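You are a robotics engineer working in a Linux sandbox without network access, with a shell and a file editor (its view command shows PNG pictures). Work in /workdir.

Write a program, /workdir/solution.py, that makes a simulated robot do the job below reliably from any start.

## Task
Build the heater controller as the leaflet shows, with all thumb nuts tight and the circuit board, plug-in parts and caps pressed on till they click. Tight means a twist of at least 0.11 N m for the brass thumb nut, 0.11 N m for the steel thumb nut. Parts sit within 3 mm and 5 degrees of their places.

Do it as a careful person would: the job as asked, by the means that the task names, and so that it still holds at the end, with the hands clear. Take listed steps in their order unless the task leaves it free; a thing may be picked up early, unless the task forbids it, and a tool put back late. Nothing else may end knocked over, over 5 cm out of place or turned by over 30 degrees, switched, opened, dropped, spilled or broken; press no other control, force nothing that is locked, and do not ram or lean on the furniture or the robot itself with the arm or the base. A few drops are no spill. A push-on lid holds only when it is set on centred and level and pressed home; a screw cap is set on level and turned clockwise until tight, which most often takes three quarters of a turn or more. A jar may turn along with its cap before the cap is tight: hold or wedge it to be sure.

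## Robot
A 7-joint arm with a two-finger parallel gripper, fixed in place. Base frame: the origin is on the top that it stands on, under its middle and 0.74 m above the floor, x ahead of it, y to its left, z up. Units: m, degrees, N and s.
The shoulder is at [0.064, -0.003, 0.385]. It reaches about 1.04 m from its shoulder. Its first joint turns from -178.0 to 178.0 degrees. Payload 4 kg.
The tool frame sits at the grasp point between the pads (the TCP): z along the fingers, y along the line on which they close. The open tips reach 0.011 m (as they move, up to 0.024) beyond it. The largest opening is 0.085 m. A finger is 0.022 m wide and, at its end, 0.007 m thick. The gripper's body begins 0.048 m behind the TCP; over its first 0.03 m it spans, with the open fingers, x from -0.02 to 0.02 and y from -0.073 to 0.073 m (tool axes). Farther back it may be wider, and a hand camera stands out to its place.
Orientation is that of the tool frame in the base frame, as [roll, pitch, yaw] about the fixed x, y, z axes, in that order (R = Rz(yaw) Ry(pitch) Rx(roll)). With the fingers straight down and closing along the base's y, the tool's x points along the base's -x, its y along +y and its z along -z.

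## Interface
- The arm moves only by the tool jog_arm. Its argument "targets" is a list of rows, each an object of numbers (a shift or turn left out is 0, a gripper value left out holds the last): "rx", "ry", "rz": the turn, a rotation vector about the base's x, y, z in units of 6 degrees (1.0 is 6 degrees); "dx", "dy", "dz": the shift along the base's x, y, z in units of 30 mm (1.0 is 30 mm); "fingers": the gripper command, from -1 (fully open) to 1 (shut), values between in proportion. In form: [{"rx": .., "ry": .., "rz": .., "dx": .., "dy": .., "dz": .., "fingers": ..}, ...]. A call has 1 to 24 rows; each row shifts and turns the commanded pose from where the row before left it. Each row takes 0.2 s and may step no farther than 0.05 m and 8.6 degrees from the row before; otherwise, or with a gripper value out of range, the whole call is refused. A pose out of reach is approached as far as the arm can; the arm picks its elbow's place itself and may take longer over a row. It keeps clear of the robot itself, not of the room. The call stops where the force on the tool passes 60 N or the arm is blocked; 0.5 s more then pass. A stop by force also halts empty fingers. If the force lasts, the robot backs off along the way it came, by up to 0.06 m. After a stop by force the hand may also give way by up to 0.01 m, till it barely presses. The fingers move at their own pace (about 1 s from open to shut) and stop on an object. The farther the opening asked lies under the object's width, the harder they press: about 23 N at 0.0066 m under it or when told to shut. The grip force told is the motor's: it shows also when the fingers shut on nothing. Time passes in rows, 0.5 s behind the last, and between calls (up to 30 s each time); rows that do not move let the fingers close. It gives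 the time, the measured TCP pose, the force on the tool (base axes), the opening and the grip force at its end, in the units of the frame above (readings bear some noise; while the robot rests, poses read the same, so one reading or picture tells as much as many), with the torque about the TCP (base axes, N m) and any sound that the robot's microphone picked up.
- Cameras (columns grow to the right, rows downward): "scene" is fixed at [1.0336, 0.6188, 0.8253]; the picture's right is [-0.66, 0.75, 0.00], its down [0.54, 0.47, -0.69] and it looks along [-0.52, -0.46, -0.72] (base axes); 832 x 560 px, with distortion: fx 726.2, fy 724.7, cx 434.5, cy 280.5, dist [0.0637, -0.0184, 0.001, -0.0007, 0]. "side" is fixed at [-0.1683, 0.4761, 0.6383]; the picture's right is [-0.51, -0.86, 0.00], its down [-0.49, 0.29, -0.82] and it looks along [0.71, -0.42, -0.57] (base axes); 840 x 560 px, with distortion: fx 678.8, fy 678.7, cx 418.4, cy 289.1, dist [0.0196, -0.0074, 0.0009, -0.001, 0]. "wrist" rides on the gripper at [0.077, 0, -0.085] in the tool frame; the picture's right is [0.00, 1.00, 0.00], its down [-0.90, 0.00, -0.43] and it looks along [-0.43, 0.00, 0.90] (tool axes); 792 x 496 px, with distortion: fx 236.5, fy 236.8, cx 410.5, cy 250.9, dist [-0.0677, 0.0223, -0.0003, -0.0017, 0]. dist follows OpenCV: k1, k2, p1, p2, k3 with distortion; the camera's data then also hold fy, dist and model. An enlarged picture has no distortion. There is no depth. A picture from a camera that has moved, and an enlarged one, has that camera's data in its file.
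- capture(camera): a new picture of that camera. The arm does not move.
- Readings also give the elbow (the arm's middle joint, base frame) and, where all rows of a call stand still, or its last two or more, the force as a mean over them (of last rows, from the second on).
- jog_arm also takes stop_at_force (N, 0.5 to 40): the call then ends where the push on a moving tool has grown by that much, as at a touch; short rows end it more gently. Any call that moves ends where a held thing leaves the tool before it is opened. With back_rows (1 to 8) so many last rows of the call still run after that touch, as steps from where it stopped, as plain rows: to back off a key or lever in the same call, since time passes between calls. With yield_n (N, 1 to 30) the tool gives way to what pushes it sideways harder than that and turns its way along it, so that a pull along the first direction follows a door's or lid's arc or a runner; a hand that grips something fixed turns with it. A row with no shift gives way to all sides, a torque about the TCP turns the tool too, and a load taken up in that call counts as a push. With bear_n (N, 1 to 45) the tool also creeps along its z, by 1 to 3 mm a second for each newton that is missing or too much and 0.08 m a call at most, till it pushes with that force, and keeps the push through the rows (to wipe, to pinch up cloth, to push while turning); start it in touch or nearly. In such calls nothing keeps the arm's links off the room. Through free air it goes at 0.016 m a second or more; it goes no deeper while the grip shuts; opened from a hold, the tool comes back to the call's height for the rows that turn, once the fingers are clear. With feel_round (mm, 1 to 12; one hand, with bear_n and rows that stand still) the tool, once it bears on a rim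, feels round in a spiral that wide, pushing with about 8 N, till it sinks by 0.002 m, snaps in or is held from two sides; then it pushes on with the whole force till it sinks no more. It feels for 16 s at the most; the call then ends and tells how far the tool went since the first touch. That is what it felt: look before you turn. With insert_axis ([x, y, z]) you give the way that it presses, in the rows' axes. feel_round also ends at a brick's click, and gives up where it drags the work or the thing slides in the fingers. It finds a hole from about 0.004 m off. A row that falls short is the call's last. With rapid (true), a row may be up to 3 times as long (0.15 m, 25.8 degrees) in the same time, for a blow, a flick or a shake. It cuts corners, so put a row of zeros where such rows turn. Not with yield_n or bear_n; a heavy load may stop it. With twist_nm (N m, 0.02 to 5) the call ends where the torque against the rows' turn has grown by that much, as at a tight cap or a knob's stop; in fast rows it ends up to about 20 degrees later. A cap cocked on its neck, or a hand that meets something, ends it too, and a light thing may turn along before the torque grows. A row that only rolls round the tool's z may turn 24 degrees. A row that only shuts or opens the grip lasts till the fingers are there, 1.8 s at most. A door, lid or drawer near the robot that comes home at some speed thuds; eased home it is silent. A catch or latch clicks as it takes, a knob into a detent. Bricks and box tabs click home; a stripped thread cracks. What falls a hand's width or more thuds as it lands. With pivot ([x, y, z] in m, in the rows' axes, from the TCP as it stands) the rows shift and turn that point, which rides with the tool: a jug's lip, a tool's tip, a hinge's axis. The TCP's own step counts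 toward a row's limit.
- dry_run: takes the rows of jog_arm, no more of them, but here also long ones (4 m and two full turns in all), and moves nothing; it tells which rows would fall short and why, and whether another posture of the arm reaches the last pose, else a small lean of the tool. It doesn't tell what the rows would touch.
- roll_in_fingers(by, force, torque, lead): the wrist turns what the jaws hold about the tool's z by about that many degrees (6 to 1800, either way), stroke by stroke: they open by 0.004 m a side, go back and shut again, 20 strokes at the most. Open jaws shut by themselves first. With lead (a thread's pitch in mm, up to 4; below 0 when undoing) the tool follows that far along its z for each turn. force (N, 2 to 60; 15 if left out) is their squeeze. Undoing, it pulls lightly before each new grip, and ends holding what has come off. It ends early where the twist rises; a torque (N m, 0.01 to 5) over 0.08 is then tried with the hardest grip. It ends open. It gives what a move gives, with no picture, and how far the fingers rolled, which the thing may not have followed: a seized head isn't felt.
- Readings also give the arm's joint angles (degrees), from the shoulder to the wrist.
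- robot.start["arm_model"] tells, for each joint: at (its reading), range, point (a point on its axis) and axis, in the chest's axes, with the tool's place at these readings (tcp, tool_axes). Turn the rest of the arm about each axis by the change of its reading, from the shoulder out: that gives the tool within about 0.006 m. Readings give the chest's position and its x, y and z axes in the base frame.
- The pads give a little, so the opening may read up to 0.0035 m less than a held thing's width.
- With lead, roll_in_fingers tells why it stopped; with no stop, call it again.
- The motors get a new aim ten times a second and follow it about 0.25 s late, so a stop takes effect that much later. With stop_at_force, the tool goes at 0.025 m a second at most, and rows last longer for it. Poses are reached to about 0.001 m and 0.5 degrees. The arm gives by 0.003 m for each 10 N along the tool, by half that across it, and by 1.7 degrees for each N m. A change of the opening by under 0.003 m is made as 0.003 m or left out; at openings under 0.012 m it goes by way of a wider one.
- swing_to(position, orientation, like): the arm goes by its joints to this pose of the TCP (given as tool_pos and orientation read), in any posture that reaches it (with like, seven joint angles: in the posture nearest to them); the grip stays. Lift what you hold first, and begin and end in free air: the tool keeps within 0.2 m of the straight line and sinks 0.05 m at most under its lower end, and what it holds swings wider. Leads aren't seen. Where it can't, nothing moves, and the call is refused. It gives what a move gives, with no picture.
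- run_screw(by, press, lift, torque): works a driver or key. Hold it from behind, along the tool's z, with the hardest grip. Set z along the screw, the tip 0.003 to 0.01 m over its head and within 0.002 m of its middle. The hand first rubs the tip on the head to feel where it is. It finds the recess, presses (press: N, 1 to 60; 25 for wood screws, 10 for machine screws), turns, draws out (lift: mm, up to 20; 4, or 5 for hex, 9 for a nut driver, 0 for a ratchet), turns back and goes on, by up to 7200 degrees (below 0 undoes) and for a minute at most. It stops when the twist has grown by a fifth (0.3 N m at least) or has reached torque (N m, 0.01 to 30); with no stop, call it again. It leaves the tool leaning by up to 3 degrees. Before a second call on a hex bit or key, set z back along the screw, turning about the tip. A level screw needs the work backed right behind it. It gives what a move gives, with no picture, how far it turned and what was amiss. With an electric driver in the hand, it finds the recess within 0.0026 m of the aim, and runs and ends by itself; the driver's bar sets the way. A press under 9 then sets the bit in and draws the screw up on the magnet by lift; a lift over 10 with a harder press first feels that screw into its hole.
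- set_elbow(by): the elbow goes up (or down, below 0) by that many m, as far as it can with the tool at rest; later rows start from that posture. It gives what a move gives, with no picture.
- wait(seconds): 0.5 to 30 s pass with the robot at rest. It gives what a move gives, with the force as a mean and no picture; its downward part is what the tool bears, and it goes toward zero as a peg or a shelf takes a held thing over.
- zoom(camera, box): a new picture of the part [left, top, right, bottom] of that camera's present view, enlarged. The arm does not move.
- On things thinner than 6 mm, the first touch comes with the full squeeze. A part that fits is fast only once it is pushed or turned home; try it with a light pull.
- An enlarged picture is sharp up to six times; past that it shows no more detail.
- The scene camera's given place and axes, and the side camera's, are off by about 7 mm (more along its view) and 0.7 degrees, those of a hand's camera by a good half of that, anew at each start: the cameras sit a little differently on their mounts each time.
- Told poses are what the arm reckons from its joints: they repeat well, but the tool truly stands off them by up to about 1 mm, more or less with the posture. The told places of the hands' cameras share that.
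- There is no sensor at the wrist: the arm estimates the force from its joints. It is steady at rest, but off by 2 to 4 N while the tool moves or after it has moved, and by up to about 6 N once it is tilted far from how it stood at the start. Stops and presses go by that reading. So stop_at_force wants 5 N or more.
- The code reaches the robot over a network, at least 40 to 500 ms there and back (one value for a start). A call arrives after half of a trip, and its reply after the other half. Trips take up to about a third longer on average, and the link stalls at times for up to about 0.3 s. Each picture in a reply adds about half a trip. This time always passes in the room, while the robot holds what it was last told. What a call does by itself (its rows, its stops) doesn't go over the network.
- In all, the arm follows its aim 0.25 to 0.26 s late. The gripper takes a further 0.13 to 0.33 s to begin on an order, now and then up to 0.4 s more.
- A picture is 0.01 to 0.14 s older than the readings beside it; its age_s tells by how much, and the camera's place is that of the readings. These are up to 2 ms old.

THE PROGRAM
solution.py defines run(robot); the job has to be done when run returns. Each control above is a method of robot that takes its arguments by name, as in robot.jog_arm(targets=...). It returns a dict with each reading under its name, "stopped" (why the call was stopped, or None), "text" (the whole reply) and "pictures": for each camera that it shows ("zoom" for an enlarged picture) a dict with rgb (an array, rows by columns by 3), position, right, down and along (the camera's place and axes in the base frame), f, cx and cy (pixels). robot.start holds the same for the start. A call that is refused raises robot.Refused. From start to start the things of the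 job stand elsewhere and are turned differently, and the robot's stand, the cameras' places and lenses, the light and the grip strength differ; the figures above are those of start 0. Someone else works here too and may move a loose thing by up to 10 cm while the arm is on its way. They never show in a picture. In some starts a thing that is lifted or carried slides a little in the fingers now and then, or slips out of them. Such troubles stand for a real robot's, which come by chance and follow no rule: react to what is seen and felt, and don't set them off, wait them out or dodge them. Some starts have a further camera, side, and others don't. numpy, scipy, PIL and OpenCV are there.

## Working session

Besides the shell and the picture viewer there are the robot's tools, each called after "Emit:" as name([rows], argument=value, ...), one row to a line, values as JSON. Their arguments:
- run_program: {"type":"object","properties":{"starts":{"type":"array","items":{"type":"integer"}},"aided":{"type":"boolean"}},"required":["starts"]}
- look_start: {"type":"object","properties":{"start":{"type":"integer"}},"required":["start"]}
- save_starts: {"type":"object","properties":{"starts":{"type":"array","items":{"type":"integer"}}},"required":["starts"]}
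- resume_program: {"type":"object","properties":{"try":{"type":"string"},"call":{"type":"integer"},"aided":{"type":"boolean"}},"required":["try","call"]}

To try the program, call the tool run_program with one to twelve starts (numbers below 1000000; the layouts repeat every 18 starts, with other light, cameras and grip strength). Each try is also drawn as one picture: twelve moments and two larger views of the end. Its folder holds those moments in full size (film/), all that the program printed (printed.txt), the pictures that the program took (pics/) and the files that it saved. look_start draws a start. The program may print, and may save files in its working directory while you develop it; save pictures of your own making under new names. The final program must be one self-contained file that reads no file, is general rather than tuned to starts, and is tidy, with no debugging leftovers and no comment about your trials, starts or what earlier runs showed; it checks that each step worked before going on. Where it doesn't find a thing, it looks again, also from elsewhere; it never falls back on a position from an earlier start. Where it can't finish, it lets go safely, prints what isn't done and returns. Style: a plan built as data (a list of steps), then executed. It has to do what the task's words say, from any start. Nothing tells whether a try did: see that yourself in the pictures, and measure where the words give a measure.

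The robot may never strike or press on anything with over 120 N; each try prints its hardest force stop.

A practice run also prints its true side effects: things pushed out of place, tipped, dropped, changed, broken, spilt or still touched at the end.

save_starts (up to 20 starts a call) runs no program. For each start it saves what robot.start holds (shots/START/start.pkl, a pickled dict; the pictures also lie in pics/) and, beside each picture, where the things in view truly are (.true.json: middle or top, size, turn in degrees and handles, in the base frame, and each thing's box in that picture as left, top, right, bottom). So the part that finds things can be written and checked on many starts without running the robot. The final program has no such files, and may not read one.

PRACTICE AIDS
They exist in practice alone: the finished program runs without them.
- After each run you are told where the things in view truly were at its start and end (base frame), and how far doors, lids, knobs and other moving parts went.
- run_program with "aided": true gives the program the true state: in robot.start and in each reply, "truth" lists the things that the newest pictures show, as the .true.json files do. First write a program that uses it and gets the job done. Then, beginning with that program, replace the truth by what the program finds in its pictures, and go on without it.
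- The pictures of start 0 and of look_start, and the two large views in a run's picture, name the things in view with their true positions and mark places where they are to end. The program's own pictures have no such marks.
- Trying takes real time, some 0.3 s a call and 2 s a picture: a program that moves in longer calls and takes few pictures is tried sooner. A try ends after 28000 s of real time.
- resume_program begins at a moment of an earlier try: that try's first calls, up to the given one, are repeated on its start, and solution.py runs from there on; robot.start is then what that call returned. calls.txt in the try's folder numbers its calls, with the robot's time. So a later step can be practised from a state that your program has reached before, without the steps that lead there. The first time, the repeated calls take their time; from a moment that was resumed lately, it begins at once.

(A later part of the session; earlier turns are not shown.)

```bash
cd /workdir && cat src/10* src/20* src/30*
```

```text
"""Builds the heater controller that the leaflet shows.

Things are found by fitting their known edges to pictures of the hand camera. Grasps are chosen by a
small planner that checks reach and clearance. Lengths are in metres unless they are marked with MM.
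"""
import itertools
from contextlib import suppress
from dataclasses import dataclass, replace
from functools import cache, cached_property

import cv2
import numpy as np
from scipy.optimize import least_squares
from scipy.spatial.transform import Rotation

MM = 1e-3
UP = np.array([0.0, 0.0, 1.0])
IDENTITY = np.eye(4)


# ------------------------------------------------------------------------------------------ frames

def frame(position=(0, 0, 0), rotation=None):
    pose = IDENTITY.copy()
    pose[:3, 3] = position
    if rotation is not None:
        pose[:3, :3] = rotation
    return pose


def shift(x=0.0, y=0.0, z=0.0):
    return frame((x, y, z))


def turn(axis, degrees):
    """A turn about the frame's x, y or z."""
    i, j = {"x": (1, 2), "y": (2, 0), "z": (0, 1)}[axis]
    c, s = np.cos(np.radians(degrees)), np.sin(np.radians(degrees))
    pose = IDENTITY.copy()
    pose[i, i], pose[i, j], pose[j, i], pose[j, j] = c, -s, s, c
    return pose


def inverse(pose):
    return frame(-pose[:3, :3].T @ pose[:3, 3], pose[:3, :3].T)


def apply(pose, points):
    return np.asarray(points) @ pose[:3, :3].T + pose[:3, 3]


def unit(vectors):
    return vectors / np.maximum(np.linalg.norm(vectors, axis=-1, keepdims=True), 1e-12)


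def lattice(*axes):
    return np.array(list(itertools.product(*axes)), float)


def nudged(pose, step):
    """The pose shifted by step[:3] and turned about its own origin by step[3:], in the outer axes."""
    return frame(pose[:3, 3] + step[:3], cv2.Rodrigues(np.array(step[3:], float))[0] @ pose[:3, :3])


def difference(pose, other):
    """The step that nudges other to pose."""
    spin = Rotation.from_matrix(pose[:3, :3] @ other[:3, :3].T).as_rotvec()
    return np.r_[pose[:3, 3] - other[:3, 3], spin]


def apart(pose, other):
    """Distance and angle (degrees) between two poses."""
    step = difference(pose, other)
    return np.linalg.norm(step[:3]), np.degrees(np.linalg.norm(step[3:]))


def heading(pose):
    return np.degrees(np.arctan2(pose[1, 0], pose[0, 0]))


def lean(pose):
    return np.degrees(np.arccos(np.clip(pose[2, 2], -1, 1)))


def wrapped(degrees):
    return (degrees + 180.0) % 360.0 - 180.0


def hand_down(yaw, tilt=0.0):
    """Fingers down with the camera on the side of yaw; a positive tilt raises the camera's side."""
    return turn("z", yaw) @ turn("y", -tilt) @ turn("x", 180)


# ------------------------------------------------------------------------------------------ shapes

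class Shape:
    """Edges (for seeing) and solids (for hiding and clearance) of a rigid thing, drawn in millimetres."""

    def __init__(self, pitch):
        self.pitch = pitch
        self.edges = np.zeros((0, 13))    # point, direction, the two faces' normals, rounding
        self.solids = np.zeros((0, 7))    # centre, half sizes, 1 for an upright cylinder

    def _add(self, points, direction, normal, other, rounding=0.0):
        columns = [np.broadcast_to(c, points.shape) for c in (points * MM, direction, normal, other)]
        self.edges = np.vstack([self.edges, np.hstack(columns + [np.full((len(points), 1), rounding * MM)])])

    def line(self, a, b, normal, other=None, rounding=0.0):
        a, b = np.array(a, float), np.array(b, float)
        count = max(2, round(np.linalg.norm(b - a) / self.pitch))
        along = (np.arange(count)[:, None] + 1.0) / (count + 1)
        self._add(a + along * (b - a), unit(b - a), normal, normal if other is None else other, rounding)
        return self

    def ring(self, x, y, z, diameter, facing=1, rim=False):
        count = max(12, round(np.pi * diameter / self.pitch))
        angle = np.arange(count) * 2 * np.pi / count
        out = np.column_stack([np.cos(angle), np.sin(angle), 0 * angle])
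        self._add(out * diameter / 2 + (x, y, z), np.cross(UP, out), facing * UP, out if rim else facing * UP)
        return self

    def patch(self, x, y, z, length, width):
        corners = [(x + i * length / 2, y + j * width / 2, z) for i, j in ((-1, -1), (1, -1), (1, 1), (-1, 1))]
        for a, b in zip(corners, corners[1:] + corners[:1]):
            self.line(a, b, UP)
        return self

    def solid(self, x, y, low, high, length, width, cylinder=False):
        row = np.array([x, y, (low + high) / 2, length / 2, width / 2, (high - low) / 2]) * MM
        self.solids = np.vstack([self.solids, np.r_[row, cylinder]])
        return self

    def box(self, x, y, low, high, length, width, rounding=0.0, foot=True):
        centre = np.array([x, y, (low + high) / 2])
        half = np.array([length, width, high - low]) / 2 - rounding
        for axis, i, j in itertools.product(range(3), (-1, 1), (-1, 1)):
            along, normal, other = np.roll(np.eye(3), -axis, axis=0) * [[1], [i], [j]]
            if foot or min(normal[2], other[2]) >= 0:
                middle = centre + half * (normal + other)
                self.line(middle - half * along, middle + half * along, normal, other, rounding)
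        return self.solid(x, y, low, high, length, width)

    def cylinder(self, x, y, low, high, diameter, chamfer=0.0, foot=False):
        self.ring(x, y, high, diameter - 2 * chamfer, rim=True)
        if foot:
            self.ring(x, y, low, diameter - 2 * chamfer, facing=-1, rim=True)
        for i, j in itertools.product((-1, 1), (-1, 1)):
            self.line((x, y, low + chamfer), (x, y, high - chamfer), (i, 0, 0), (0, j, 0), diameter / 2)
        return self.solid(x, y, low, high, diameter, diameter, cylinder=True)

    def joined(self, other):
        both = Shape(self.pitch)
        both.edges, both.solids = np.vstack([self.edges, other.edges]), np.vstack([self.solids, other.solids])
        return both

    def outline(self, eye):
        """Edge points, their directions and whether they face an eye at this place."""
        point, direction, normal, other = np.split(self.edges[:, :12], 4, axis=1)
        rounding = self.edges[:, 12]
        sight = unit(eye - point)
        a, b = np.sum(normal * sight, 1), np.sum(other * sight, 1)
        bulge = unit(normal * np.abs(b)[:, None] + other * np.abs(a)[:, None])
        facing = np.where(rounding > 0, a * b < 0, np.maximum(a, b) > 0.08)
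        return point + rounding[:, None] * bulge, direction, facing

    def hides(self, points, eye, grown):
        """Whether the solids, grown by that much, stand between each point and the eye."""
        half = np.maximum(self.solids[:, 3:6] + grown, 1e-5).T[:, :, None]
        origin = points.T[:, None] - self.solids.T[:3, :, None]
        ray = (eye - points).T[:, None] + 1e-12
        middle, reach = -origin / ray, half / np.abs(ray)
        near, far = np.maximum((middle - reach).max(0), 0), np.minimum((middle + reach).min(0), 1)
        closest = -np.sum(origin[:2] * ray[:2], 0) / np.sum(ray[:2] ** 2, 0)
        x, y = origin[:2] + np.minimum(np.maximum(closest, near), far) * ray[:2]
        return ((near < far) & ((self.solids[:, 6:] == 0) | (x * x + y * y < half[0] ** 2))).any(0)

    def distance(self, points):
        """Each point's distance from the nearest solid; below zero inside."""
        gap = np.abs(points[:, None] - self.solids[:, :3]) - self.solids[:, 3:6]
        round_ = self.solids[:, 6] > 0
        radial = np.linalg.norm(points[:, None, :2] - self.solids[round_, :2], axis=2)
        gap[:, round_, 0], gap[:, round_, 1] = radial - self.solids[round_, 3], -1.0
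        return (np.linalg.norm(np.maximum(gap, 0), axis=2) + np.minimum(gap.max(2), 0)).min(1)

    def lowest(self, up):
        """How far the solids reach along this direction, at the least."""
        flat = np.where(self.solids[:, 6] > 0, self.solids[:, 3] * np.hypot(*up[:2]), self.solids[:, 3:5] @ np.abs(up[:2]))
        return np.min(self.solids[:, :3] @ up - flat - self.solids[:, 5] * abs(up[2]))

    @cached_property
    def corners(self):
        signs = np.array(list(itertools.product((-1, 1), repeat=3)))
        return (self.solids[:, None, :3] + signs * self.solids[:, None, 3:6]).reshape(-1, 3)

    @cached_property
    def core(self):
        """Points well inside the first solid."""
        return self.solids[0, :3] + lattice(*[np.linspace(-0.6, 0.6, 5)] * 3) * self.solids[0, 3:6]

    @cached_property
    def middle(self):
        return (self.corners.min(0) + self.corners.max(0)) / 2

    @cached_property
    def half(self):
        return self.corners.max(0) - self.middle

    @cached_property
    def radius(self):
        return float(np.linalg.norm(self.half))


# ----------------------------------------------------------------------------------------- the kit
# A part's frame has its origin under its middle and z up, as the part sits in the finished controller.
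# The chassis' frame lies on its plate: x towards the relay's end, y towards the front.

POST_TOP, STUD_TOP, LID_STUD_TOP, SHAFT_TOP, STANDOFF_TOP, PEG_TOP = 50.4, 41.4, 61.3, 63.7, 8.3, 16.3
STUDS = [(50, 24), (50, -24)]
LID_STUDS = [(89, 59), (-89, -59)]
SHAFTS = {"green": (-12, 34), "orange": (-56, 34)}
BOARD_MIDDLE = (-30, -20)
BOARD_HOLES = [(-37, -22), (-37, 22), (37, 22)]
SOCKETS = {"red": 31.5, "blue": 10.5, "yellow": -10.5, "purple": -31.5}
PANEL_HEIGHT, PANEL_THICKNESS, LONG_PANEL, SHORT_PANEL = 49.5, 2.85, 166.8, 106.5
MAT_TOP, MAT_THICKNESS = -6.3, 11.4
MAT_LOW, MAT_HIGH = (-359, -312), (360, 200)
TABLE_HIGH = (428, 225)


def chassis_shape():
    shape = Shape(3.0).patch(0, 0, 0, 189, 128.6).solid(0, 0, MAT_TOP, 0, 190, 130)
    profile = [(0, 0), (15.83, 0), (15.83, 2.97), (10.9, 2.97), (10.9, 6.81), (15.83, 6.81), (15.83, 15.83),
               (6.81, 15.83), (6.81, 10.9), (2.97, 10.9), (2.97, 15.83), (0, 15.83)]
    for i, j in itertools.product((-1, 1), (-1, 1)):
        top = [np.array([i * (94.93 - u), j * (64.93 - v), POST_TOP]) for u, v in profile]
        walls = [unit(np.cross(b - a, UP)) * i * j for a, b in zip(top, top[1:] + top[:1])]
        for k, corner in enumerate(top):
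            shape.line(corner, top[(k + 1) % len(top)], UP, walls[k])
            if k not in (3, 4, 8, 9):
                shape.line(corner - POST_TOP * UP, corner, walls[k], walls[k - 1])
        shape.solid(i * 87, j * 57, 0, POST_TOP, 15.9, 15.9)
        shape.cylinder(BOARD_MIDDLE[0] + 37 * i, BOARD_MIDDLE[1] + 22 * j, 0, STANDOFF_TOP, 9)
    for x, y in BOARD_HOLES:
        shape.solid(BOARD_MIDDLE[0] + x, BOARD_MIDDLE[1] + y, STANDOFF_TOP, PEG_TOP, 4, 4, cylinder=True)
    for x, y in SHAFTS.values():
        shape.box(x, y, 0, 26.7, 17.87, 17.87, rounding=1.05, foot=False)
    shape.pitch = 1.5
    for x, y in STUDS:
        shape.cylinder(x, y, 0, STUD_TOP, 4.46, chamfer=0.86)
    for x, y in SHAFTS.values():
        shape.cylinder(x, y, 26.7, SHAFT_TOP, 5.94, chamfer=1.0)
    shape.pitch = 0.8
    for x, y in LID_STUDS:
        shape.cylinder(x, y, POST_TOP, LID_STUD_TOP, 4.46, chamfer=0.86)
    return shape


def heat_sink_shape():
    shape = Shape(2.0).box(0, 0, 0, 12, 47.7, 79.7, foot=False)
    for k in (-1, 1):
        shape.ring(0, 24 * k, 12, 6.3).line((-20, 39.85 * k, 8), (20, 39.85 * k, 8), (0, k, 0))
        shape.line((23.85 * k, -39.85, 0), (23.85 * k, 39.85, 0), (k, 0, 0))
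    return shape


def relay_shape():
    shape = Shape(2.0).box(0, 0, 0, 20.2, 42.8, 59.8).patch(0, 0, 20.2, 35.9, 25.9)
    for k in (-1, 1):
        shape.ring(0, 24 * k, 20.2, 6.0).ring(15 * k, 22, 20.4, 6.9).ring(15 * k, -22, 20.4, 6.9)
    return shape


def board_shape():
    shape = Shape(2.0).box(0, 0, 0, 1.6, 83.9, 55.8, foot=False)
    for x, y in BOARD_HOLES:
        shape.ring(x, y, 1.6, 5.0)
    for x in SOCKETS.values():
        shape.box(x, 0, 1.6, 10.95, 15.75, 17.75, foot=False).patch(x, 0, 10.95, 8.6, 10.6)
    return shape


def plug_shape():
    return Shape(1.2).box(0, 0, 7, 23.9, 13.9, 17.9, rounding=0.8).box(0, 0, 0, 9, 7.9, 9.9, rounding=0.8)


def nut_shape():
    shape = Shape(1.2).cylinder(0, 0, 2.6, 12, 18.0, foot=True).ring(0, 0, 12, 5.6).ring(0, 0, 0, 5.6, facing=-1)
    return shape.cylinder(0, 0, 0, 3.6, 10.0, foot=True)


def cap_shape(diameter):
    shape = Shape(1.2).cylinder(0, 0, 0, 13.6, diameter, foot=True).ring(0, 0, 0, 6.8, facing=-1)
    shape.ring(0, 0, 8, diameter, facing=0, rim=True).ring(0, 0, 14.9, diameter - 2.4)
    return shape.solid(0, 0, 13.6, 14.9, diameter - 2.4, diameter - 2.4, cylinder=True)


def panel_shape(length):
    """A held panel shows edge-on, so its four corners are drawn densely."""
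    shape = Shape(3.0).box(0, 0, 0, PANEL_HEIGHT, length, PANEL_THICKNESS)
    shape.pitch = 0.3
    for i, k in itertools.product((-1, 1), (-1, 1)):
        x, z = i * length / 2, PANEL_HEIGHT * (1 + k) / 2
        shape.line((x, -1, z), (x, 1, z), (i, 0, 0), (0, 0, k))
    return shape


def border_shape(panel):
    """A panel drawn as a plain rectangle, with as many points on its ends as on its long sides."""
    shape, (x, _, z) = Shape(3.0).solid(0, 0, 0, PANEL_HEIGHT, 0, 0), panel.corners.max(0) / MM
    for a, b in (((-x, 0), (x, 0)), ((-x, z), (x, z)), ((-x, 0), (-x, z)), ((x, 0), (x, z))):
        shape.pitch = np.linalg.norm(np.subtract(a, b)) / 14
        shape.line((a[0], 0, a[1]), (b[0], 0, b[1]), (0, 1, 0), (0, -1, 0))
    return shape


def socket_mark():
    """The round socket on the silver panel's outer face, and its place there."""
    shape = Shape(1.2).ring(0, 0, 0, 15.6).ring(0, 0, 0, 20.5).solid(0, 0, -1, 0, 15, 15, cylinder=True)
    return shape, frame(np.array([-50, 6.4, PANEL_HEIGHT / 2]) * MM) @ turn("x", -90)


def inlet_mark():
    """The mains inlet on the black panel's outer face, and its place there."""
    shape = Shape(1.5).patch(0, 0, 0, 20, 12.6).patch(0, 0, 0, 27.5, 20).solid(0, 0, -1, 0, 20, 12)
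    return shape, frame(np.array([45, -5.4, PANEL_HEIGHT / 2]) * MM) @ turn("x", 90)


def lid_shape():
    shape = Shape(3.0).box(0, 0, 0, 2.5, 194.1, 133.9, foot=False)
    for x, y in LID_STUDS:
        shape.ring(x, y, 2.5, 6.35)
    for x, y in SHAFTS.values():
        shape.ring(x, y, 2.5, 8.3)
    return shape.box(7, -8, 2.5, 17.2, 54, 29.2, rounding=1.9, foot=False).patch(7, -8, 17.2, 46, 21.9)


def bench_shape():
    """The mat and the table, in the chassis' frame."""
    low, high, table = np.array(MAT_LOW), np.array(MAT_HIGH), MAT_TOP - MAT_THICKNESS
    shape = Shape(3.0).solid(*(low + high) / 2, table, MAT_TOP, *(high - low))
    return shape.solid(*(np.array(TABLE_HIGH) - 750), table - 30, table, 1500, 1500)


def leaflet_shape():
    return Shape(3.0).solid(0, -4, -5, 308, 430, 12)


def holders_shape():
    shape = Shape(3.0)
    for k in range(4):
        shape.solid(11.5 + 46.7 * k, 145, MAT_TOP, MAT_TOP + 9, 17, 20)
    return shape


def feet_shape(panel):
    """The wooden feet in which a panel stands."""
    shape = Shape(2.0)
    for i, j in itertools.product((-1, 1), (-1, 1)):
< truncated lines 359-542 >
..."position"], Rotation.from_matrix(axes).as_matrix())
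        self.f, self.centre = float(picture["f"]), np.array([picture["cx"], picture["cy"]])
        self.rgb = np.ascontiguousarray(picture["rgb"])
        if picture.get("dist") is not None:
            lens = np.array([[self.f, 0, picture["cx"]], [0, picture.get("fy", self.f), picture["cy"]], [0, 0, 1]])
            ideal = np.array([[self.f, 0, picture["cx"]], [0, self.f, picture["cy"]], [0, 0, 1]])
            self.rgb = cv2.undistort(self.rgb, lens, np.array(picture["dist"], float), None, ideal)
        self.size = np.array(self.rgb.shape[1::-1])
        self.image = cv2.GaussianBlur(np.sqrt(self.rgb.astype(np.float32) + 8) * 22, (0, 0), 0.9)
        self.tool = self.hand = None
        self._evidence = {}

    def placed(self, camera, tool, opening):
        """Sets where the camera really was, and where and how wide open the hand was."""
        self.camera, self.tool, self.hand = camera, tool, Body(hand_shape(opening), IDENTITY, held=True)
        return self

    def on_hand(self, mount, opening):
        tool = self.camera @ inverse(MOUNT)
        return self.placed(tool @ mount, tool, opening)

    @property
    def eye(self):
        return self.camera[:3, 3]

    def project(self, points):
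        local = (points - self.eye) @ self.camera[:3, :3]
        return self.f * local[..., :2] / np.maximum(local[..., 2:], 1e-3) + self.centre

    def inside(self, pixels, border=4):
        return np.all((pixels > border) & (pixels < self.size - 1 - border), axis=-1)

    def ray(self, pixels):
        flat = (np.asarray(pixels, float) - self.centre) / self.f
        return np.concatenate([flat, np.ones_like(flat[..., :1])], axis=-1) @ self.camera[:3, :3].T

    def at_height(self, pixels, height):
        ray = self.ray(pixels)
        return self.eye + ray * (height - self.eye[2]) / np.minimum(ray[..., 2:], -1e-3)

    def scale(self, point):
        """Pixels to the metre at that point."""
        return self.f / max((point - self.eye) @ self.camera[:3, 2], 0.02)

    def sample(self, image, pixels):
        pixels = pixels.astype(np.float32)
        return cv2.remap(image, pixels[..., 0], pixels[..., 1], cv2.INTER_LINEAR, borderMode=cv2.BORDER_REPLICATE)

    def unhidden(self, points, others):
        clear = np.ones(len(points), bool)
        if len(points):
            sight = np.linspace(points.mean(0), self.eye, 12)
            width = np.abs(points - sight[0]).max() * 1.7 + np.linalg.norm(sight[1] - sight[0]) / 2
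            for other, grown in others:
                back = inverse(other.placed(self))
                if (np.abs(apply(back, sight) - other.shape.middle) < other.shape.half + width).all(1).any():
                    clear &= ~other.shape.hides(apply(back, points), apply(back, self.eye), grown)
        return clear

    def edges(self, body, others=(), stride=1):
        """A body's visible edge points, their pixels and their normals in the picture."""
        pose = body.placed(self)
        points, directions, facing = body.shape.outline(apply(inverse(pose), self.eye))
        points, directions = apply(pose, points[facing][::stride]), directions[facing][::stride] @ pose[:3, :3].T
        pixels = self.project(points)
        tangents = self.project(points + MM * directions) - pixels
        keep = self.inside(pixels) & (np.linalg.norm(tangents, axis=1) > 0.25 * MM * self.scale(pose[:3, 3]))
        if not self.hand or body.shape is not self.hand.shape:
            screens = [(body, -0.3 * MM)] + [(other, -0.1 * MM) for other in others if other is not body]
            screens += [(self.hand, (0.25 if body.held else 1.2) * MM)] if self.hand else []
            keep[keep] = self.unhidden(points[keep], screens)
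        return points[keep], pixels[keep], unit(tangents[keep])[:, ::-1] * (-1, 1)

    def nearest_edges(self, pixels, normals, reach):
        """How far along each normal the picture has an edge, and whether it has one."""
        offsets = np.arange(-reach - 2, reach + 3, dtype=float)
        lines = pixels[:, None] + offsets[:, None] * normals[:, None]
        sideways = 1.5 * normals[:, None, ::-1] * (-1, 1)
        left, middle, right = (self.sample(self.image, lines + k * sideways) for k in (-1, 0, 1))
        profile = (left + middle + right) / 3
        strength = np.linalg.norm(profile[:, 2:] - profile[:, :-2], axis=2) / 2
        askew = np.linalg.norm(right - left, axis=2)[:, 2:-2] / 3
        before, here, after = strength[:, :-2], strength[:, 1:-1], strength[:, 2:]
        peak = (here > before) & (here >= after) & (here > 2.2) & (here > 1.3 * askew)
        offsets = offsets[2:-2] + 0.5 * (before - after) / np.where(peak, before - 2 * here + after, -1e3)
        merit = np.where(peak, np.sqrt(here) * np.exp(-2 * (offsets / reach) ** 2), 0)
        best = np.arange(len(pixels)), merit.argmax(1)
        return offsets[best], merit[best] > 0

    def evidence(self, slack):
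        """For each way that an edge may run, how well one shows within slack pixels of each pixel."""
        if slack not in self._evidence:
            dx, dy = (cv2.Sobel(self.image, cv2.CV_32F, *order, scale=1 / 8) for order in ((1, 0), (0, 1)))
            xx, yy, xy = (dx * dx).sum(2), (dy * dy).sum(2), (dx * dy).sum(2)
            disc = cv2.getStructuringElement(cv2.MORPH_ELLIPSE, (2 * (slack // 2) + 1,) * 2)
            maps = []
            for angle in np.arange(self.WAYS) * np.pi / self.WAYS:
                c, s = float(np.cos(angle)), float(np.sin(angle))
                across = np.maximum(c * c * xx + 2 * c * s * xy + s * s * yy, 0)
                strength = np.sqrt(across) - 1.7 * np.sqrt(np.maximum(xx + yy - across, 0))
                level = cv2.dilate(np.clip((strength - 1.2) / 4, 0, 1), disc)
                maps.append(cv2.GaussianBlur(level, (0, 0), max(0.5, slack / 3)))
            self._evidence[slack] = np.uint8(255 * np.array(maps) * np.pad(np.ones(self.size[::-1] - 2), 1))
        return self._evidence[slack]


def spread(sideways, upward, tilt, twist):
    """How far a pose may be off (mm, mm, degrees, degrees), as a sigma for each of its six ways."""
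    return np.r_[np.array([sideways, sideways, upward]) * MM, np.radians([tilt, tilt, twist])]


def search(views, shape, poses, shifts, slack, others=(), held=False, points=110):
    """Tries each pose at each shift. Gives (score, pose) with each pose's best shift, the best first."""
    results = []
    for pose in poses:
        total, count = np.zeros(len(shifts)), 0
        for view in views:
            body = Body(shape, pose, held)
            places, _, normals = view.edges(body, others, stride=max(1, len(shape.edges) // (2 * points)))
            local = np.float32((places - view.eye) @ view.camera[:3, :3]).T[:, None]
            steps = np.float32((shifts @ view.tool[:3, :3].T if held else shifts) @ view.camera[:3, :3]).T[:, :, None]
            x, y, depth = local + steps
            u, v = (np.clip(np.int32(view.f * each / depth + float(centre + 0.5)), 0, size - 1)
                    for each, centre, size in zip((x, y), view.centre, view.size))
            ways = np.round(np.arctan2(normals[:, 1], normals[:, 0]) * View.WAYS / np.pi).astype(int) % View.WAYS
            maps = view.evidence(int(np.clip(2 * round(slack * view.scale(body.placed(view)[:3, 3]) / 2), 2, 12)))
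            total += maps.take((ways * view.size[1] + v) * view.size[0] + u).sum(1) / 255
            count += len(places)
        results.append((total.max() / (count + 12 * len(views)), shift(*shifts[total.argmax()]) @ pose))
    return sorted(results, key=lambda result: -result[0])


def grid(radius, step, heights=(0.0,)):
    line = np.arange(-round(radius / step), round(radius / step) + 1) * step
    return lattice(line, line, heights)


def edge_equations(view, body, others, reach):
    """Each seen edge point's miss in pixels, and its gradient against a shift of the point."""
    points, pixels, normals = view.edges(body, others)
    if not len(points):
        return points, points, np.zeros(0), 0
    offsets, found = view.nearest_edges(pixels, normals, reach)
    local = (points - view.eye) @ view.camera[:3, :3]
    slope = np.column_stack([normals, -np.sum(normals * local[:, :2], 1) / local[:, 2]]) * view.f / local[:, 2:]
    return points[found], (slope @ view.camera[:3, :3].T)[found], offsets[found], len(points)


def lever(points, gradients, pose, outer):
    """Gradients against a nudge of pose, whose outer frame stands at outer."""
    return np.hstack([gradients @ outer[:3, :3], np.cross(points - (outer @ pose)[:3, 3], gradients) @ outer[:3, :3]])


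def solve(rows, misses, drift, sigma, width):
    """A robust least-squares step that also pulls back towards the first guess."""
    step, prior = np.zeros(len(sigma)), 1.5 ** 2 / sigma ** 2
    for _ in range(5):
        weights = 1 / (1 + ((misses - rows @ step) / width) ** 2)
        step = np.linalg.solve(rows.T @ (rows * weights[:, None]) + np.diag(prior),
                               rows.T @ (weights * misses) - prior * drift)
    return step


def match(views, body, others=()):
    """The share of a body's visible edge points that have an edge under them, and how many are visible."""
    hits = total = 0
    for view in views:
        _, _, misses, count = edge_equations(view, body, others, 3)
        allowed = np.clip(0.3 * MM * view.scale(body.placed(view)[:3, 3]), 1.0, 2.5)
        hits, total = hits + np.sum(np.abs(misses) < allowed), total + count
    return hits / (total + 8), total


def fit(views, body, sigma, others=(), reaches=(10, 8, 6, 4, 3, 3), anchor=None):
    """Moves the body's pose onto the edges in the pictures and tells how well it matches."""
    anchor = body.pose if anchor is None else anchor
    for reach in reaches:
        rows, misses = [], []
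        for view in views:
            points, gradients, miss, _ = edge_equations(view, body, others, reach)
            rows.append(lever(points, gradients, body.pose, view.tool if body.held else np.eye(4)))
            misses.append(miss)
        step = solve(np.vstack(rows), np.concatenate(misses), difference(body.pose, anchor), sigma, reach / 4)
        body.pose = nudged(body.pose, step)
    return match(views, body, others)[0]


def sight_chassis(views, chassis, reach):
    """Where the chassis shows to cameras whose places are not yet well known: (score, pose)."""
    turned = [chassis.pose @ turn("z", more) for more in np.arange(-2.5, 3)]
    seen = Body(chassis.shape, search(views, chassis.shape, turned, grid(reach, 0.0015), 0.002, points=200)[0][1])
    fit(views, seen, spread(3, 3, 1, 1))
    return fit(views, seen, spread(10, 10, 1, 1), reaches=(4, 3, 3)), seen.pose


def calibrate(views, finger_views, chassis, seen):
    """Finds how the hand camera really sits, from the chassis as each view has seen it and from the pads."""
    anchor = chassis.pose

    def disagreement(step):
        correction, pose = nudged(MOUNT, step[:6]) @ inverse(MOUNT), nudged(anchor, step[6:])
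        misses = [difference(view.tool @ correction @ inverse(view.tool) @ each, pose) / spread(0.3, 0.6, 0.3, 0.1)
                  for view, each in zip(views, seen)]
        return np.concatenate(misses + [step / np.r_[spread(4, 4, 0.5, 0.5), spread(20, 2, 0.15, 5)]])

    step = least_squares(disagreement, np.zeros(12), x_scale=1e-3, loss="soft_l1").x
    mount, chassis.pose = nudged(MOUNT, step[:6]), nudged(anchor, step[6:])
    sigma = np.r_[spread(4, 4, 0.5, 0.5), spread(20, 2, 0.03, 5), np.tile(spread(0.04, 0.04, 0.01, 0.01), len(views))]
    slips = np.zeros((len(views), 6))
    for round_, reach in enumerate((8, 8, 6, 6, 6, 4, 3, 3)):
        if round_ == 3:
            depths = np.arange(-6, 6, 0.25) * MM
            depth = max(depths, key=lambda z: match(finger_views, Body(finger_views[0].hand.shape, shift(z=z), True))[0])
            mount, chassis.pose = shift(z=-depth) @ mount, shift(z=depth) @ chassis.pose
        rows, misses = [], []
        for index, view in enumerate(views + finger_views):
            on_chassis = index < len(views)
            view.camera = (nudged(view.tool, slips[index]) if on_chassis else view.tool) @ mount
            points, gradients, miss, _ = edge_equations(view, chassis if on_chassis else view.hand, (), reach)
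            row = np.zeros((len(miss), len(sigma)))
            row[:, :6] = -lever(points, gradients, mount, view.tool)
            if on_chassis:
                row[:, 6:12] = lever(points, gradients, chassis.pose, np.eye(4))
                row[:, 12 + 6 * index:18 + 6 * index] = -lever(points, gradients, view.tool, np.eye(4))
            rows.append(row)
            misses.append(miss)
        drift = np.r_[difference(mount, MOUNT), difference(chassis.pose, anchor), slips.ravel()]
        step = solve(np.vstack(rows), np.concatenate(misses), drift, sigma, reach / 4)
        mount, chassis.pose = nudged(mount, step[:6]), nudged(chassis.pose, step[6:12])
        slips += step[12:].reshape(-1, 6)
    for view in views + finger_views:
        view.camera = view.tool @ mount
    return mount


def find_chassis(view):
    """Looks for a grey plate on the yellowish mat, then tests the chassis' edges there: (score, pose)."""
    cell, height, shape = 5 * MM, (MAT_THICKNESS - MAT_TOP) * MM, chassis_shape()
    xs, ys = np.meshgrid(np.arange(-0.5, 1.0, cell), np.arange(-1.0, 1.0, cell))
    pixels = view.project(np.dstack([xs, ys, np.full_like(xs, height)]))
    logs = np.log(view.sample(view.rgb, pixels).astype(np.float32) + 10)
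    yellowness = np.clip((logs[..., 0] + logs[..., 1]) / 2 - logs[..., 2], -0.2, 0.45)
    x, y = np.meshgrid(*[np.arange(-30, 31) * cell] * 2)
    yaws, responses = np.arange(0, 180, 5), []
    for c, s in zip(np.cos(np.radians(yaws)), np.sin(np.radians(yaws))):
        outside = np.maximum(np.abs(c * x + s * y) - 0.095, np.abs(c * y - s * x) - 0.065)
        plate, ring = outside < 0, (outside > 0) & (outside < 0.03)
        responses.append(cv2.filter2D(yellowness, -1, ring / ring.sum() - plate / plate.sum()))
    responses = np.array(responses) * (view.inside(pixels, 30) & (np.hypot(xs, ys) < 0.8))
    poses = []
    for _ in range(5):
        k, row, column = np.unravel_index(responses.argmax(), responses.shape)
        responses[:, max(row - 16, 0):row + 16, max(column - 16, 0):column + 16] = 0
        poses += [shift(xs[row, column], ys[row, column], height) @ turn("z", yaws[k] + flip + more)
                  for flip in (0, 180) for more in (-10, -5, 0, 5, 10)]
    results = [(0.0, poses[0])]
    for _, pose in search([view], shape, poses, grid(0.018, 0.003), 0.004, points=200)[:6]:
        body = Body(shape, pose)
        fit([view], body, spread(10, 8, 0.7, 4), reaches=(5, 4, 3, 3))
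        score, count = match([view], body)
        results.append((score * min(1.0, count / 400), body.pose))
    return max(results, key=lambda result: result[0])
```

```bash
cd /workdir && sed -n 145,293p src/20_models.py; sed -n 1,42p src/30_vision.py; cat src/35*
```

```text
def feet_shape(panel):
    """The wooden feet in which a panel stands."""
    shape = Shape(2.0)
    for i, j in itertools.product((-1, 1), (-1, 1)):
        shape.box(i * (panel.solids[0, 3] / MM - 7.7), j * 5.6, 0, 14, 14, 7, rounding=0.8, foot=False)
    return shape


@dataclass(eq=False)
class Pinch:
    """Two opposite faces to hold a part by. Its frame lies midway between them, with y across."""
    pose: np.ndarray
    width: float
    patch: np.ndarray               # points where the pads may bear
    most_tilt: int = 180            # how far the fingers may slant against its z


def pinches(centre, width, length, height, yaws, roll=0):
    """Pinches across the faces of this size round the centre, all in mm."""
    x, z = (np.linspace(-size / 2, size / 2, int(size / 1.3) + 1) for size in (length, height))
    patch = lattice(x, [0], z) * MM
    return [Pinch(shift(*np.array(centre) * MM) @ turn("z", yaw) @ turn("x", roll), width * MM, patch) for yaw in yaws]


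def round_pinches(diameter, low, high):
    return (pinches((0, 0, (low + high) / 2), diameter, 6, high - low, range(0, 360, 15))
            + pinches((0, 0, high / 2), high, 8, 8, [0], 90) + pinches((0, 0, high / 2), high, 8, 8, [0], -90))


def panel_pinches(length):
    """Across a panel's faces at each of its four edges, and across its two long edges along its length."""
    middle = shift(z=PANEL_HEIGHT / 2 * MM)
    edges = [middle @ turn("y", angle) @ shift(z=(length if angle % 180 else PANEL_HEIGHT) / 2 * MM)
             for angle in (0, 90, 180, 270)]
    faces = pinches((0, 0, -10), PANEL_THICKNESS, 22, 20, ALONG)
    across = [pinch for x, roll in itertools.product(np.linspace(14 - length / 2, length / 2 - 14, 5), (90, -90))
              for pinch in pinches((x, 0, PANEL_HEIGHT / 2), PANEL_HEIGHT, 22, PANEL_THICKNESS, [0], roll)]
    return ([replace(pinch, pose=edge @ pinch.pose, most_tilt=60) for edge in edges for pinch in faces]
            + [replace(pinch, most_tilt=35) for pinch in across])


@dataclass(eq=False)
class Kind:
    """What a sort of part looks like, how it may lie and how it can be held."""
    shape: Shape
    colour: str
    patch: float                    # radius of the coloured patch that it shows from above, mm
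    symmetry: int                   # how many like places it has in a turn about its z; 0 for a round part
    pinches: list
    rests: tuple = (("x", 0),)      # the turns that bring it from upright to each way that it may lie
    perch: float = 0.0              # how high its holder keeps it over the mat, mm
    tint: float = 0.3               # the least share of it that has its colour
    mark: tuple = None              # what tells which way round a panel is

    @property
    def is_panel(self):
        return self.patch == 0

    @property
    def is_small(self):
        return self.shape.radius < 0.03


MAT_COLOUR = np.array([0.75, 0.69, 0.57])
COLOURS = {    # least and greatest hue, saturation and value, in the light in which the mat has MAT_COLOUR
    "red": (-14, 11, 0.4, 1, 0.25, 3), "orange": (12, 29, 0.5, 1, 0.35, 3), "brass": (33, 66, 0.45, 1, 0.25, 3),
    "yellow": (38, 62, 0.45, 1, 0.4, 3), "gold": (35, 75, 0.05, 1, 0.7, 3), "green": (100, 152, 0.17, 1, 0.15, 3),
    "teal": (100, 230, 0.06, 1, 0.1, 3), "blue": (205, 240, 0.25, 1, 0.2, 3), "purple": (252, 295, 0.22, 1, 0.2, 3),
    "steel": (-30, 330, 0, 0.17, 0.15, 3), "silver": (-30, 330, 0, 0.35, 0.38, 3),
    "black": (-30, 330, 0, 0.5, 0, 0.35), "glossy black": (-30, 330, 0, 0.17, 0, 0.6),
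}
ALONG, ACROSS = (0, 180), (90, 270)
ANY_SIDE = (("x", 0), ("y", 90), ("x", 90), ("x", 180))
FLIPS = [shift(z=PANEL_HEIGHT / 2 * MM) @ turn("x", roll) @ turn("z", yaw) @ shift(z=-PANEL_HEIGHT / 2 * MM)
         for yaw in ALONG for roll in ALONG]
PLUG_PINCHES = (pinches((0, 0, 15.5), 17.9, 12, 15, ALONG) + pinches((0, 0, 15.5), 13.9, 16, 15, ACROSS)
                + pinches((0, 0, 12), 23.9, 7, 9, [0], 90) + pinches((0, 0, 12), 23.9, 7, 9, [0], -90))
KINDS = {
    "lid": Kind(lid_shape(), "glossy black", 60, 1, pinches((2, -8, 10), 29.2, 22, 14, ALONG), perch=8, tint=0),
    "circuit board": Kind(board_shape(), "green", 27, 1, pinches((0, 0, 6.3), 17.75, 22, 9, ALONG), perch=7.7,
                          tint=0),
    "vent panel": Kind(panel_shape(SHORT_PANEL), "teal", 0, 2, panel_pinches(SHORT_PANEL), tint=0.08),
    "silver panel": Kind(panel_shape(LONG_PANEL), "silver", 0, 1, panel_pinches(LONG_PANEL), mark=socket_mark()),
    "black panel": Kind(panel_shape(LONG_PANEL), "black", 0, 1, panel_pinches(LONG_PANEL), mark=inlet_mark()),
    "heat sink": Kind(heat_sink_shape(), "gold", 23, 2,
                      pinches((0, 0, 6), 47.7, 56, 12, ACROSS) + pinches((0, 0, 6), 79.7, 30, 12, ALONG), tint=0),
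    "relay": Kind(relay_shape(), "blue", 13, 2,
                  pinches((0, 0, 12), 42.8, 30, 16, ACROSS) + pinches((0, 0, 12), 59.8, 30, 16, ALONG), tint=0),
    "orange cap": Kind(cap_shape(28), "orange", 11, 0, round_pinches(28, 0, 14.9), ANY_SIDE),
    "green cap": Kind(cap_shape(18), "green", 8, 0, round_pinches(18, 0, 14.9), ANY_SIDE),
    **{f"{colour} plug": Kind(plug_shape(), colour, 8, 2, PLUG_PINCHES, ANY_SIDE) for colour in SOCKETS},
    "brass nut": Kind(nut_shape(), "brass", 8, 0, round_pinches(18, 2.6, 12), ANY_SIDE),
    "steel nut": Kind(nut_shape(), "steel", 8, 0, round_pinches(18, 2.6, 12), ANY_SIDE),
}
LEAFLET_PLACE = shift(2 * MM, -122 * MM, -5 * MM) @ turn("x", 27.5)


# ---------------------------------------------------------------------------------------- the hand

OPEN = 0.085
MOUNT = shift(0.0768, 0, -0.0847) @ turn("y", -25.5) @ turn("z", 90)


def tip_reach(opening):
    """How far the finger tips lie beyond the TCP; they swing forward on their links as they close."""
    return np.sqrt(0.0575 ** 2 - (opening / 2 - 0.0057) ** 2) - 0.0335


def hand_shape(opening):
    """What the hand camera sees of the hand."""
    shape, tip, gap = Shape(2.0), tip_reach(opening) / MM, opening / 2 / MM
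    for k in (-1, 1):
        shape.pitch = 2.0
        for x, y in ((11, 6.66), (11, 1.57), (-10.7, 0)):
            shape.line((x, k * (gap + y), tip - 36), (x, k * (gap + y), tip - 8), (1, 0, 0))
        shape.pitch = 0.4
        shape.line((-4, k * gap, tip), (4, k * gap, tip), (1, 0, 0))
        shape.line((11, k * (gap + 1.9), tip - 37.15), (11, k * (gap + 6.3), tip - 37.15), (1, 0, 0))
        shape.solid(0, k * (gap + 3.33), tip - 37.2, tip, 21.7, 6.66)
        shape.solid(0, k * (gap + 11), tip - 50, tip - 6, 15, 10)
        for part in (0, 0.33, 0.66, 1):
            y, z = (1 - part) * (gap + 9) + part * 13, (1 - part) * (tip - 46) - part * 72
            shape.solid(0, k * y, z - 9, z + 9, 37, 16)
            shape.solid(0, k * (gap + 25 + part * (60 - gap - 25)), z - 12, z + 6, 28, 20)
    return shape.solid(0, 0, -150, -55, 40, 70).solid(0, 0, -150, -70, 75, 85)


@cache
def hand_balls(opening):
    """The hand as balls (x, y, z, radius) in the tool's frame, for clearance."""
    tip, gap = tip_reach(opening) / MM, opening / 2 / MM
    finger = [lattice((-10, -5, 0, 5, 10), (gap + 1, gap + 6), tip - np.array([1, 6, 13, 21, 29, 36]), [1]),
              lattice((-4, 4), [gap + 10], tip - np.array([10, 18, 26, 34]), [5])]
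    for part in (0, 0.33, 0.66, 1):
        y, z = (1 - part) * (gap + 9) + part * 13, (1 - part) * (tip - 45) - part * 75
        finger.append(lattice((-11, 0, 11), [y], [z], [9]))
        y, z = (1 - part) * (gap + 25) + part * (53 + 0.3 * gap), (1 - part) * (tip - 51) + part * (tip - 92)
        finger.append(lattice((-7, 7), [y], [z], [8]))
    finger = np.vstack(finger)
    body = [lattice([0], (-20, 0, 20), [-75], [22]), lattice([0], [0], (-105, -135, -170, -215, -260), [46]),
            lattice([-50], (-14, 14), (-88, -110), [16]), lattice([84], [0], [-97], [21]),
            lattice([58], [0], [-115], [16]), lattice([68], (-34, 0, 34), [-155], [20])]
    return np.vstack([finger, finger * (1, -1, 1, 1)] + body) * MM


def stand_shape():
    """The robot's own stand, mast and column, in the base frame."""
    shape = Shape(3.0).solid(20, 46, 66, 106, 206, 352).solid(0, 0, 0, 66, 196, 196, cylinder=True)
    return shape.solid(-44, 174, 100, 1200, 80, 80, cylinder=True).solid(60, 0, 100, 330, 110, 110, cylinder=True)


# ------------------------------------------------------------------------------------------ seeing

@dataclass(eq=False)
class Body:
    """A shape at a place: in the base frame, or in the tool's frame while it is held."""
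    shape: Shape
    pose: np.ndarray
    held: bool = False

    def placed(self, view):
        return view.tool @ self.pose if self.held else self.pose

    @property
    def corners(self):
        return apply(self.pose, self.shape.corners)

    @property
    def middle(self):
        return apply(self.pose, self.shape.middle)

    def clashes(self, others):
        """Whether much of this body lies inside the others."""
        return np.mean(gaps(apply(self.pose, self.shape.core), others) < 0) > 0.25


def gaps(points, bodies):
    """Each point's distance from the nearest of the bodies; below zero inside."""
    return np.min([body.shape.distance(apply(inverse(body.pose), points)) for body in bodies], axis=0)


class View:
    """A picture without distortion, with its camera and the hand's state when it was taken."""
    WAYS = 8

    def __init__(self, picture):
        axes = np.column_stack([picture["right"], picture["down"], picture["along"]])
        self.camera = frame(picture["position"], Rotation.from_matrix(axes).as_matrix())
        self.f, self.centre = float(picture["f"]), np.array([picture["cx"], picture["cy"]])
        self.rgb = np.ascontiguousarray(picture["rgb"])
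        if picture.get("dist") is not None:


# -------------------------------------------------------------------------------- finding the parts

def in_colour(rgb, name):
    colour = COLOURS[name]
    hue, saturation, value = np.moveaxis(cv2.cvtColor(np.float32(rgb), cv2.COLOR_RGB2HSV), -1, 0)
    hue = (hue + 30) % 360 - 30
    return np.all([(low <= each) & (each <= high) for each, low, high in
                   zip((hue, saturation, value), colour[::2], colour[1::2])], axis=0)


def white_balance(views, chassis):
    """The gains that give the mat its usual colour."""
    points = apply(chassis, lattice(np.arange(-340, 350, 10), np.arange(75, 190, 10), [MAT_TOP]) * MM)
    pixels = [view.project(points) for view in views]
    colours = [view.sample(view.rgb, each[None])[0][view.inside(each)] for view, each in zip(views, pixels)]
    return MAT_COLOUR / np.median(np.vstack(colours), axis=0)


class TopView:
    """Pictures laid flat at some height (mm) over the mat, to pick out the spots where a part may lie."""
    CELL, CORNER = 1.5 * MM, np.array([-0.45, -0.33])

    def __init__(self, views, bench, gains, height):
        self.views, self.bench, self.height = views, bench, (MAT_TOP + height) * MM
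        axes = (np.arange(low, (high + 5) * MM, self.CELL) for low, high in zip(self.CORNER, TABLE_HIGH))
        xs, ys = np.meshgrid(*axes)
        self.points = apply(bench, np.dstack([xs, ys, np.full_like(xs, self.height)]))
        self.images, self.free = [], []
        for view in views:
            pixels = view.project(self.points)
            blurred = cv2.GaussianBlur(view.rgb, (0, 0), max(0.5, 0.4 * self.CELL * view.f / view.eye[2]))
            self.images.append(np.float32(view.sample(blurred, pixels) * gains))
            self.free.append(np.uint8(view.inside(pixels)))
            self._cover(view, self.free[-1], view.hand)

    def _cover(self, view, free, body, floor=-np.inf):
        eye = apply(inverse(self.bench), view.eye)
        for corners in apply(inverse(self.bench) @ body.placed(view), body.shape.corners).reshape(-1, 8, 3):
            if corners[:, 2].min() < eye[2] and corners[:, 2].max() > floor:
                flat = eye + (corners - eye) * (eye[2] - self.height) / np.maximum(eye[2] - corners[:, 2:], 0.02)
                hull = cv2.convexHull(np.int32(np.round((flat[:, :2] - self.CORNER) / self.CELL)))
                cv2.fillConvexPoly(free, hull, 0)
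                cv2.polylines(free, [hull], True, 0, 2)

    def cover(self, body, all_of_it=True):
        """Leaves out what this body hides: all of it, or just those of its solids that reach this view's height."""
        for view, free in zip(self.views, self.free):
            self._cover(view, free, body, -np.inf if all_of_it else self.height - 2 * MM)

    def spots(self, kind, count):
        """The likeliest places of a part of this kind."""
        radius = round(kind.patch * MM / self.CELL)
        disc = np.float32(cv2.getStructuringElement(cv2.MORPH_ELLIPSE, (2 * radius + 1,) * 2))
        total, seen = 0.0, 0.5
        for image, free in zip(self.images, self.free):
            mask = in_colour(image, kind.colour)
            if kind.colour == "gold":
                mask &= in_colour(image, "brass") | (image.max(2) > 1.2)
            response = cv2.filter2D(np.float32(mask & free), -1, disc / disc.sum())
            if kind.colour == "steel":
                response = np.minimum(2 * response, 1) * self.roundness(image, free, radius + 2)
            total, seen = total + response * free, seen + free
        response, spots = cv2.GaussianBlur(np.float32(total / seen), (0, 0), radius / 3), []
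        while len(spots) < count and response.max() > 0.06:
            row, column = np.unravel_index(response.argmax(), response.shape)
            spots.append(self.points[row, column])
            cv2.circle(response, (int(column), int(row)), 2 * radius + 2, 0, -1)
        return spots

    @staticmethod
    def roundness(image, free, radius):
        """How much the edges round each cell run all ways, as they do round a small thing."""
        grey = np.log(image.mean(2) + 0.05)
        dx, dy = cv2.Sobel(grey, -1, 1, 0), cv2.Sobel(grey, -1, 0, 1)
        weight = cv2.erode(free, np.ones((3, 3))) / (dx * dx + dy * dy + 0.1)
        xx, yy, xy = (cv2.blur(each * weight, (2 * radius + 1,) * 2) for each in (dx * dx, dy * dy, dx * dy))
        return 2 * (xx + yy - np.hypot(xx - yy, 2 * xy))


def distinct(rotations, symmetry, degrees):
    """The rotations without those that give a part of this symmetry nearly the same look as an earlier one."""
    kept, limit = [], np.cos(np.radians(degrees))
    for rotation in rotations:
        if kept:
            x, _, z = np.einsum("nij,ij->jn", np.array(kept)[:, :3, :3], rotation[:3, :3])
            if np.any((z > limit) & ((symmetry == 0) | ((np.abs(x) if symmetry == 2 else x) > limit))):
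                continue
        kept.append(rotation)
    return kept


@cache
def tumbled(kind):
    """The ways in which a part that has fallen may be turned."""
    if kind.is_small:
        anyhow = [frame(rotation=each) for each in Rotation.random(2500, 0).as_matrix()]
        return distinct(anyhow, kind.symmetry, 20 if kind.symmetry else 14)
    rolls = (0, 25, 50, 70, 90, 110, 130, 155) if kind.is_panel else (-26, -13, 0, 13, 26)
    yaws = np.arange(0, 180 if kind.is_panel or kind.symmetry == 2 else 360, 5)
    return [turn("z", yaw) @ turn("y", pitch) @ turn("x", roll)
            for yaw, pitch, roll in itertools.product(yaws, (-24, -11, 0, 11, 24), rolls)]


def standing_at(kind, rotation, spot, level, eye):
    """The part's pose in this rotation on that level, with its middle in line with the eye and the spot."""
    height = level + kind.shape.middle @ rotation[2, :3] - kind.shape.lowest(rotation[2, :3])
    return shift(*eye + (spot - eye) * (eye[2] - height) / (eye[2] - spot[2])) @ rotation @ shift(*-kind.shape.middle)


def colour_share(views, body, colour, gains, others=()):
    """How much of what shows of the body's first solid has this colour."""
    coloured, shown = 0.0, 1e-6
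    for view in views:
        points = apply(body.placed(view), body.shape.core)
        pixels = view.project(points)
        clear = view.inside(pixels) & view.unhidden(points, [(other, 0) for other in (*others, view.hand)])
        area = cv2.contourArea(cv2.convexHull(np.float32(pixels)))
        coloured += area * np.sum(clear & in_colour(view.sample(view.rgb, pixels[None]) * gains, colour)[0])
        shown += area * clear.sum()
    return coloured / shown


def best_fit(views, kind, poses, reach, others, tries):
    """Shifts each pose by up to reach onto the edges and fits the likeliest ones: (score, pose)."""
    slack = max(reach / 6, 0.1 * kind.shape.radius if kind.is_small else 0.003)
    results = [(0.0, poses[0])]
    for _, pose in search(views, kind.shape, poses, grid(reach, slack * 0.7), slack, others, points=70)[:tries]:
        body = Body(kind.shape, pose)
        results.append((refine(views, body, spread(3, 3, 8, 8), others, 2 * slack), body.pose))
    return max(results, key=lambda result: result[0])


def refine(views, body, sigma, others, miss):
    """Fits a body that may be off by miss."""
    first = np.clip(miss * max(view.scale(body.placed(view)[:3, 3]) for view in views), 4, 24)
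    return fit(views, body, sigma, others, np.round(np.geomspace(first, 3, 7)).astype(int))


def recognise(views, kind, spot, levels, others, thorough=True):
    """Finds how a part of this kind lies near the spot, on one of these levels: (score, pose)."""
    eye = min((view.eye for view in views), key=lambda eye: np.linalg.norm(eye[:2] - spot[:2]))
    step, reach = np.clip(0.17 / kind.shape.radius, 3, 15), 0.006 + 0.3 * kind.shape.radius
    rests = distinct([turn("z", yaw) @ turn(*rest) for rest in kind.rests for yaw in np.arange(0, 360, step)],
                     kind.symmetry, step / 2)
    poses = [standing_at(kind, rotation, spot, level, eye) for level in levels for rotation in rests]
    score, pose = best_fit(views, kind, poses, reach, others, 5)
    if thorough and score < (0.75 if kind.is_small else 0.6):
        middle = apply(pose, kind.shape.middle)
        for level in {min(levels), max(levels)}:
            poses = [standing_at(kind, rotation, middle, level, eye) for rotation in tumbled(kind)]
            other = best_fit(views, kind, poses, 0.006 if kind.is_small else reach, others, 10)
            score, pose = max((score, pose), other, key=lambda result: result[0])
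    return score, pose


def find_panels(views, kind, chassis, others):
    """Scans the mat for panels of this kind's length that stand in their feet: (score, pose), the best first."""
    stood, found, results = kind.shape.joined(feet_shape(kind.shape)), [], []
    for x, y, yaw in itertools.product(np.arange(-300, 301, 60), np.arange(-160, 161, 54), (0, 90)):
        pose = chassis @ shift(x * MM, y * MM, MAT_TOP * MM) @ turn("z", yaw)
        near = sorted(views, key=lambda view: np.linalg.norm(view.eye - pose[:3, 3]))[:3]
        found += search(near, stood, [pose], grid(0.03, 0.0025) @ chassis[:3, :3].T, 0.003, points=90)
    for _, pose in sorted(found, key=lambda result: -result[0])[:14]:
        along = lattice(np.arange(-70, 70, 2), (-2, -1, 0, 1, 2), [0]) * MM @ pose[:3, :3].T
        leaning = [pose @ turn("x", angle) for angle in (-2, 0, 2)]
        body = Body(stood, search(views, stood, leaning, along, 0.001, others)[0][1])
        if all(apart(body.pose, other)[0] > 0.01 for _, other in results):
            results.append((refine(views, body, spread(3, 0.5, 2, 2), others, 0.001), body.pose))
    return sorted(results, key=lambda result: -result[0])


def find_fallen(views, kind, spot, reach, others):
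    """Scans the first view for a panel that lies anyhow within reach of the spot: (score, pose), the best first."""
    eye, border, found, results = views[0].eye, border_shape(kind.shape), [], []
    for height in (0.005, 0.03, 0.055):
        poses = [standing_at(kind, rotation, spot, spot[2] + height, eye) for rotation in tumbled(kind)]
        for _, pose in search(views[:1], border, poses, grid(reach, 0.004), 0.005)[:150]:
            along = np.linspace(-0.018, 0.018, 13)[:, None, None] * unit(eye - apply(pose, border.middle))
            found += search(views, border, [pose], (along + grid(0.004, 0.002)).reshape(-1, 3), 0.003)
    for _, pose in sorted(found, key=lambda result: -result[0])[:30]:
        body = Body(kind.shape, pose)
        refine(views, body, spread(3, 3, 8, 8), [], 0.006)
        if all(np.linalg.norm(body.middle - apply(other, border.middle)) > 0.003 for _, other in results):
            settle(views, body, others)
            score, count = match(views, Body(border.joined(kind.shape), body.pose), others)
            results.append((score * min(1.0, 2.5 * count / len(views) / len(kind.shape.edges)), body.pose))
    return sorted(results, key=lambda result: -result[0])


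def settle(views, body, others):
    """Fits a panel, which may lean either way and whose close pairs of edges are easily mistaken for each other."""
    corners, across = body.corners, body.pose[:3, 1]
    foot = frame(corners[np.argsort(corners[:, 2])[:4]].mean(0))
    foot = foot @ turn("z", np.degrees(np.arctan2(-across[0], across[1])))
    leaning = [foot @ turn("x", angle) @ inverse(foot) @ body.pose for angle in np.arange(-6, 6.1, 0.5)]
    shifts = lattice(np.arange(-3, 3.1, 0.5), np.arange(-3, 3.1, 0.5), np.arange(-2, 2.1, 1)) * MM
    body.pose = search(views, body.shape, leaning, shifts, 0.0005, others)[0][1]
    return refine(views, body, spread(1, 0.6, 1, 1), others, 0.001)


def find_mark(views, kind, pose, others):
    """Which way round a panel in this pose is, by its mark: (score, pose)."""
    (shape, place), screens = kind.mark, [Body(kind.shape, pose), *others]
    scores = [refine(views, Body(shape, pose @ flip @ place), spread(1, 1, 1, 1), screens, 0.002) for flip in FLIPS]
    return max(scores), pose @ FLIPS[int(np.argmax(scores))]
```

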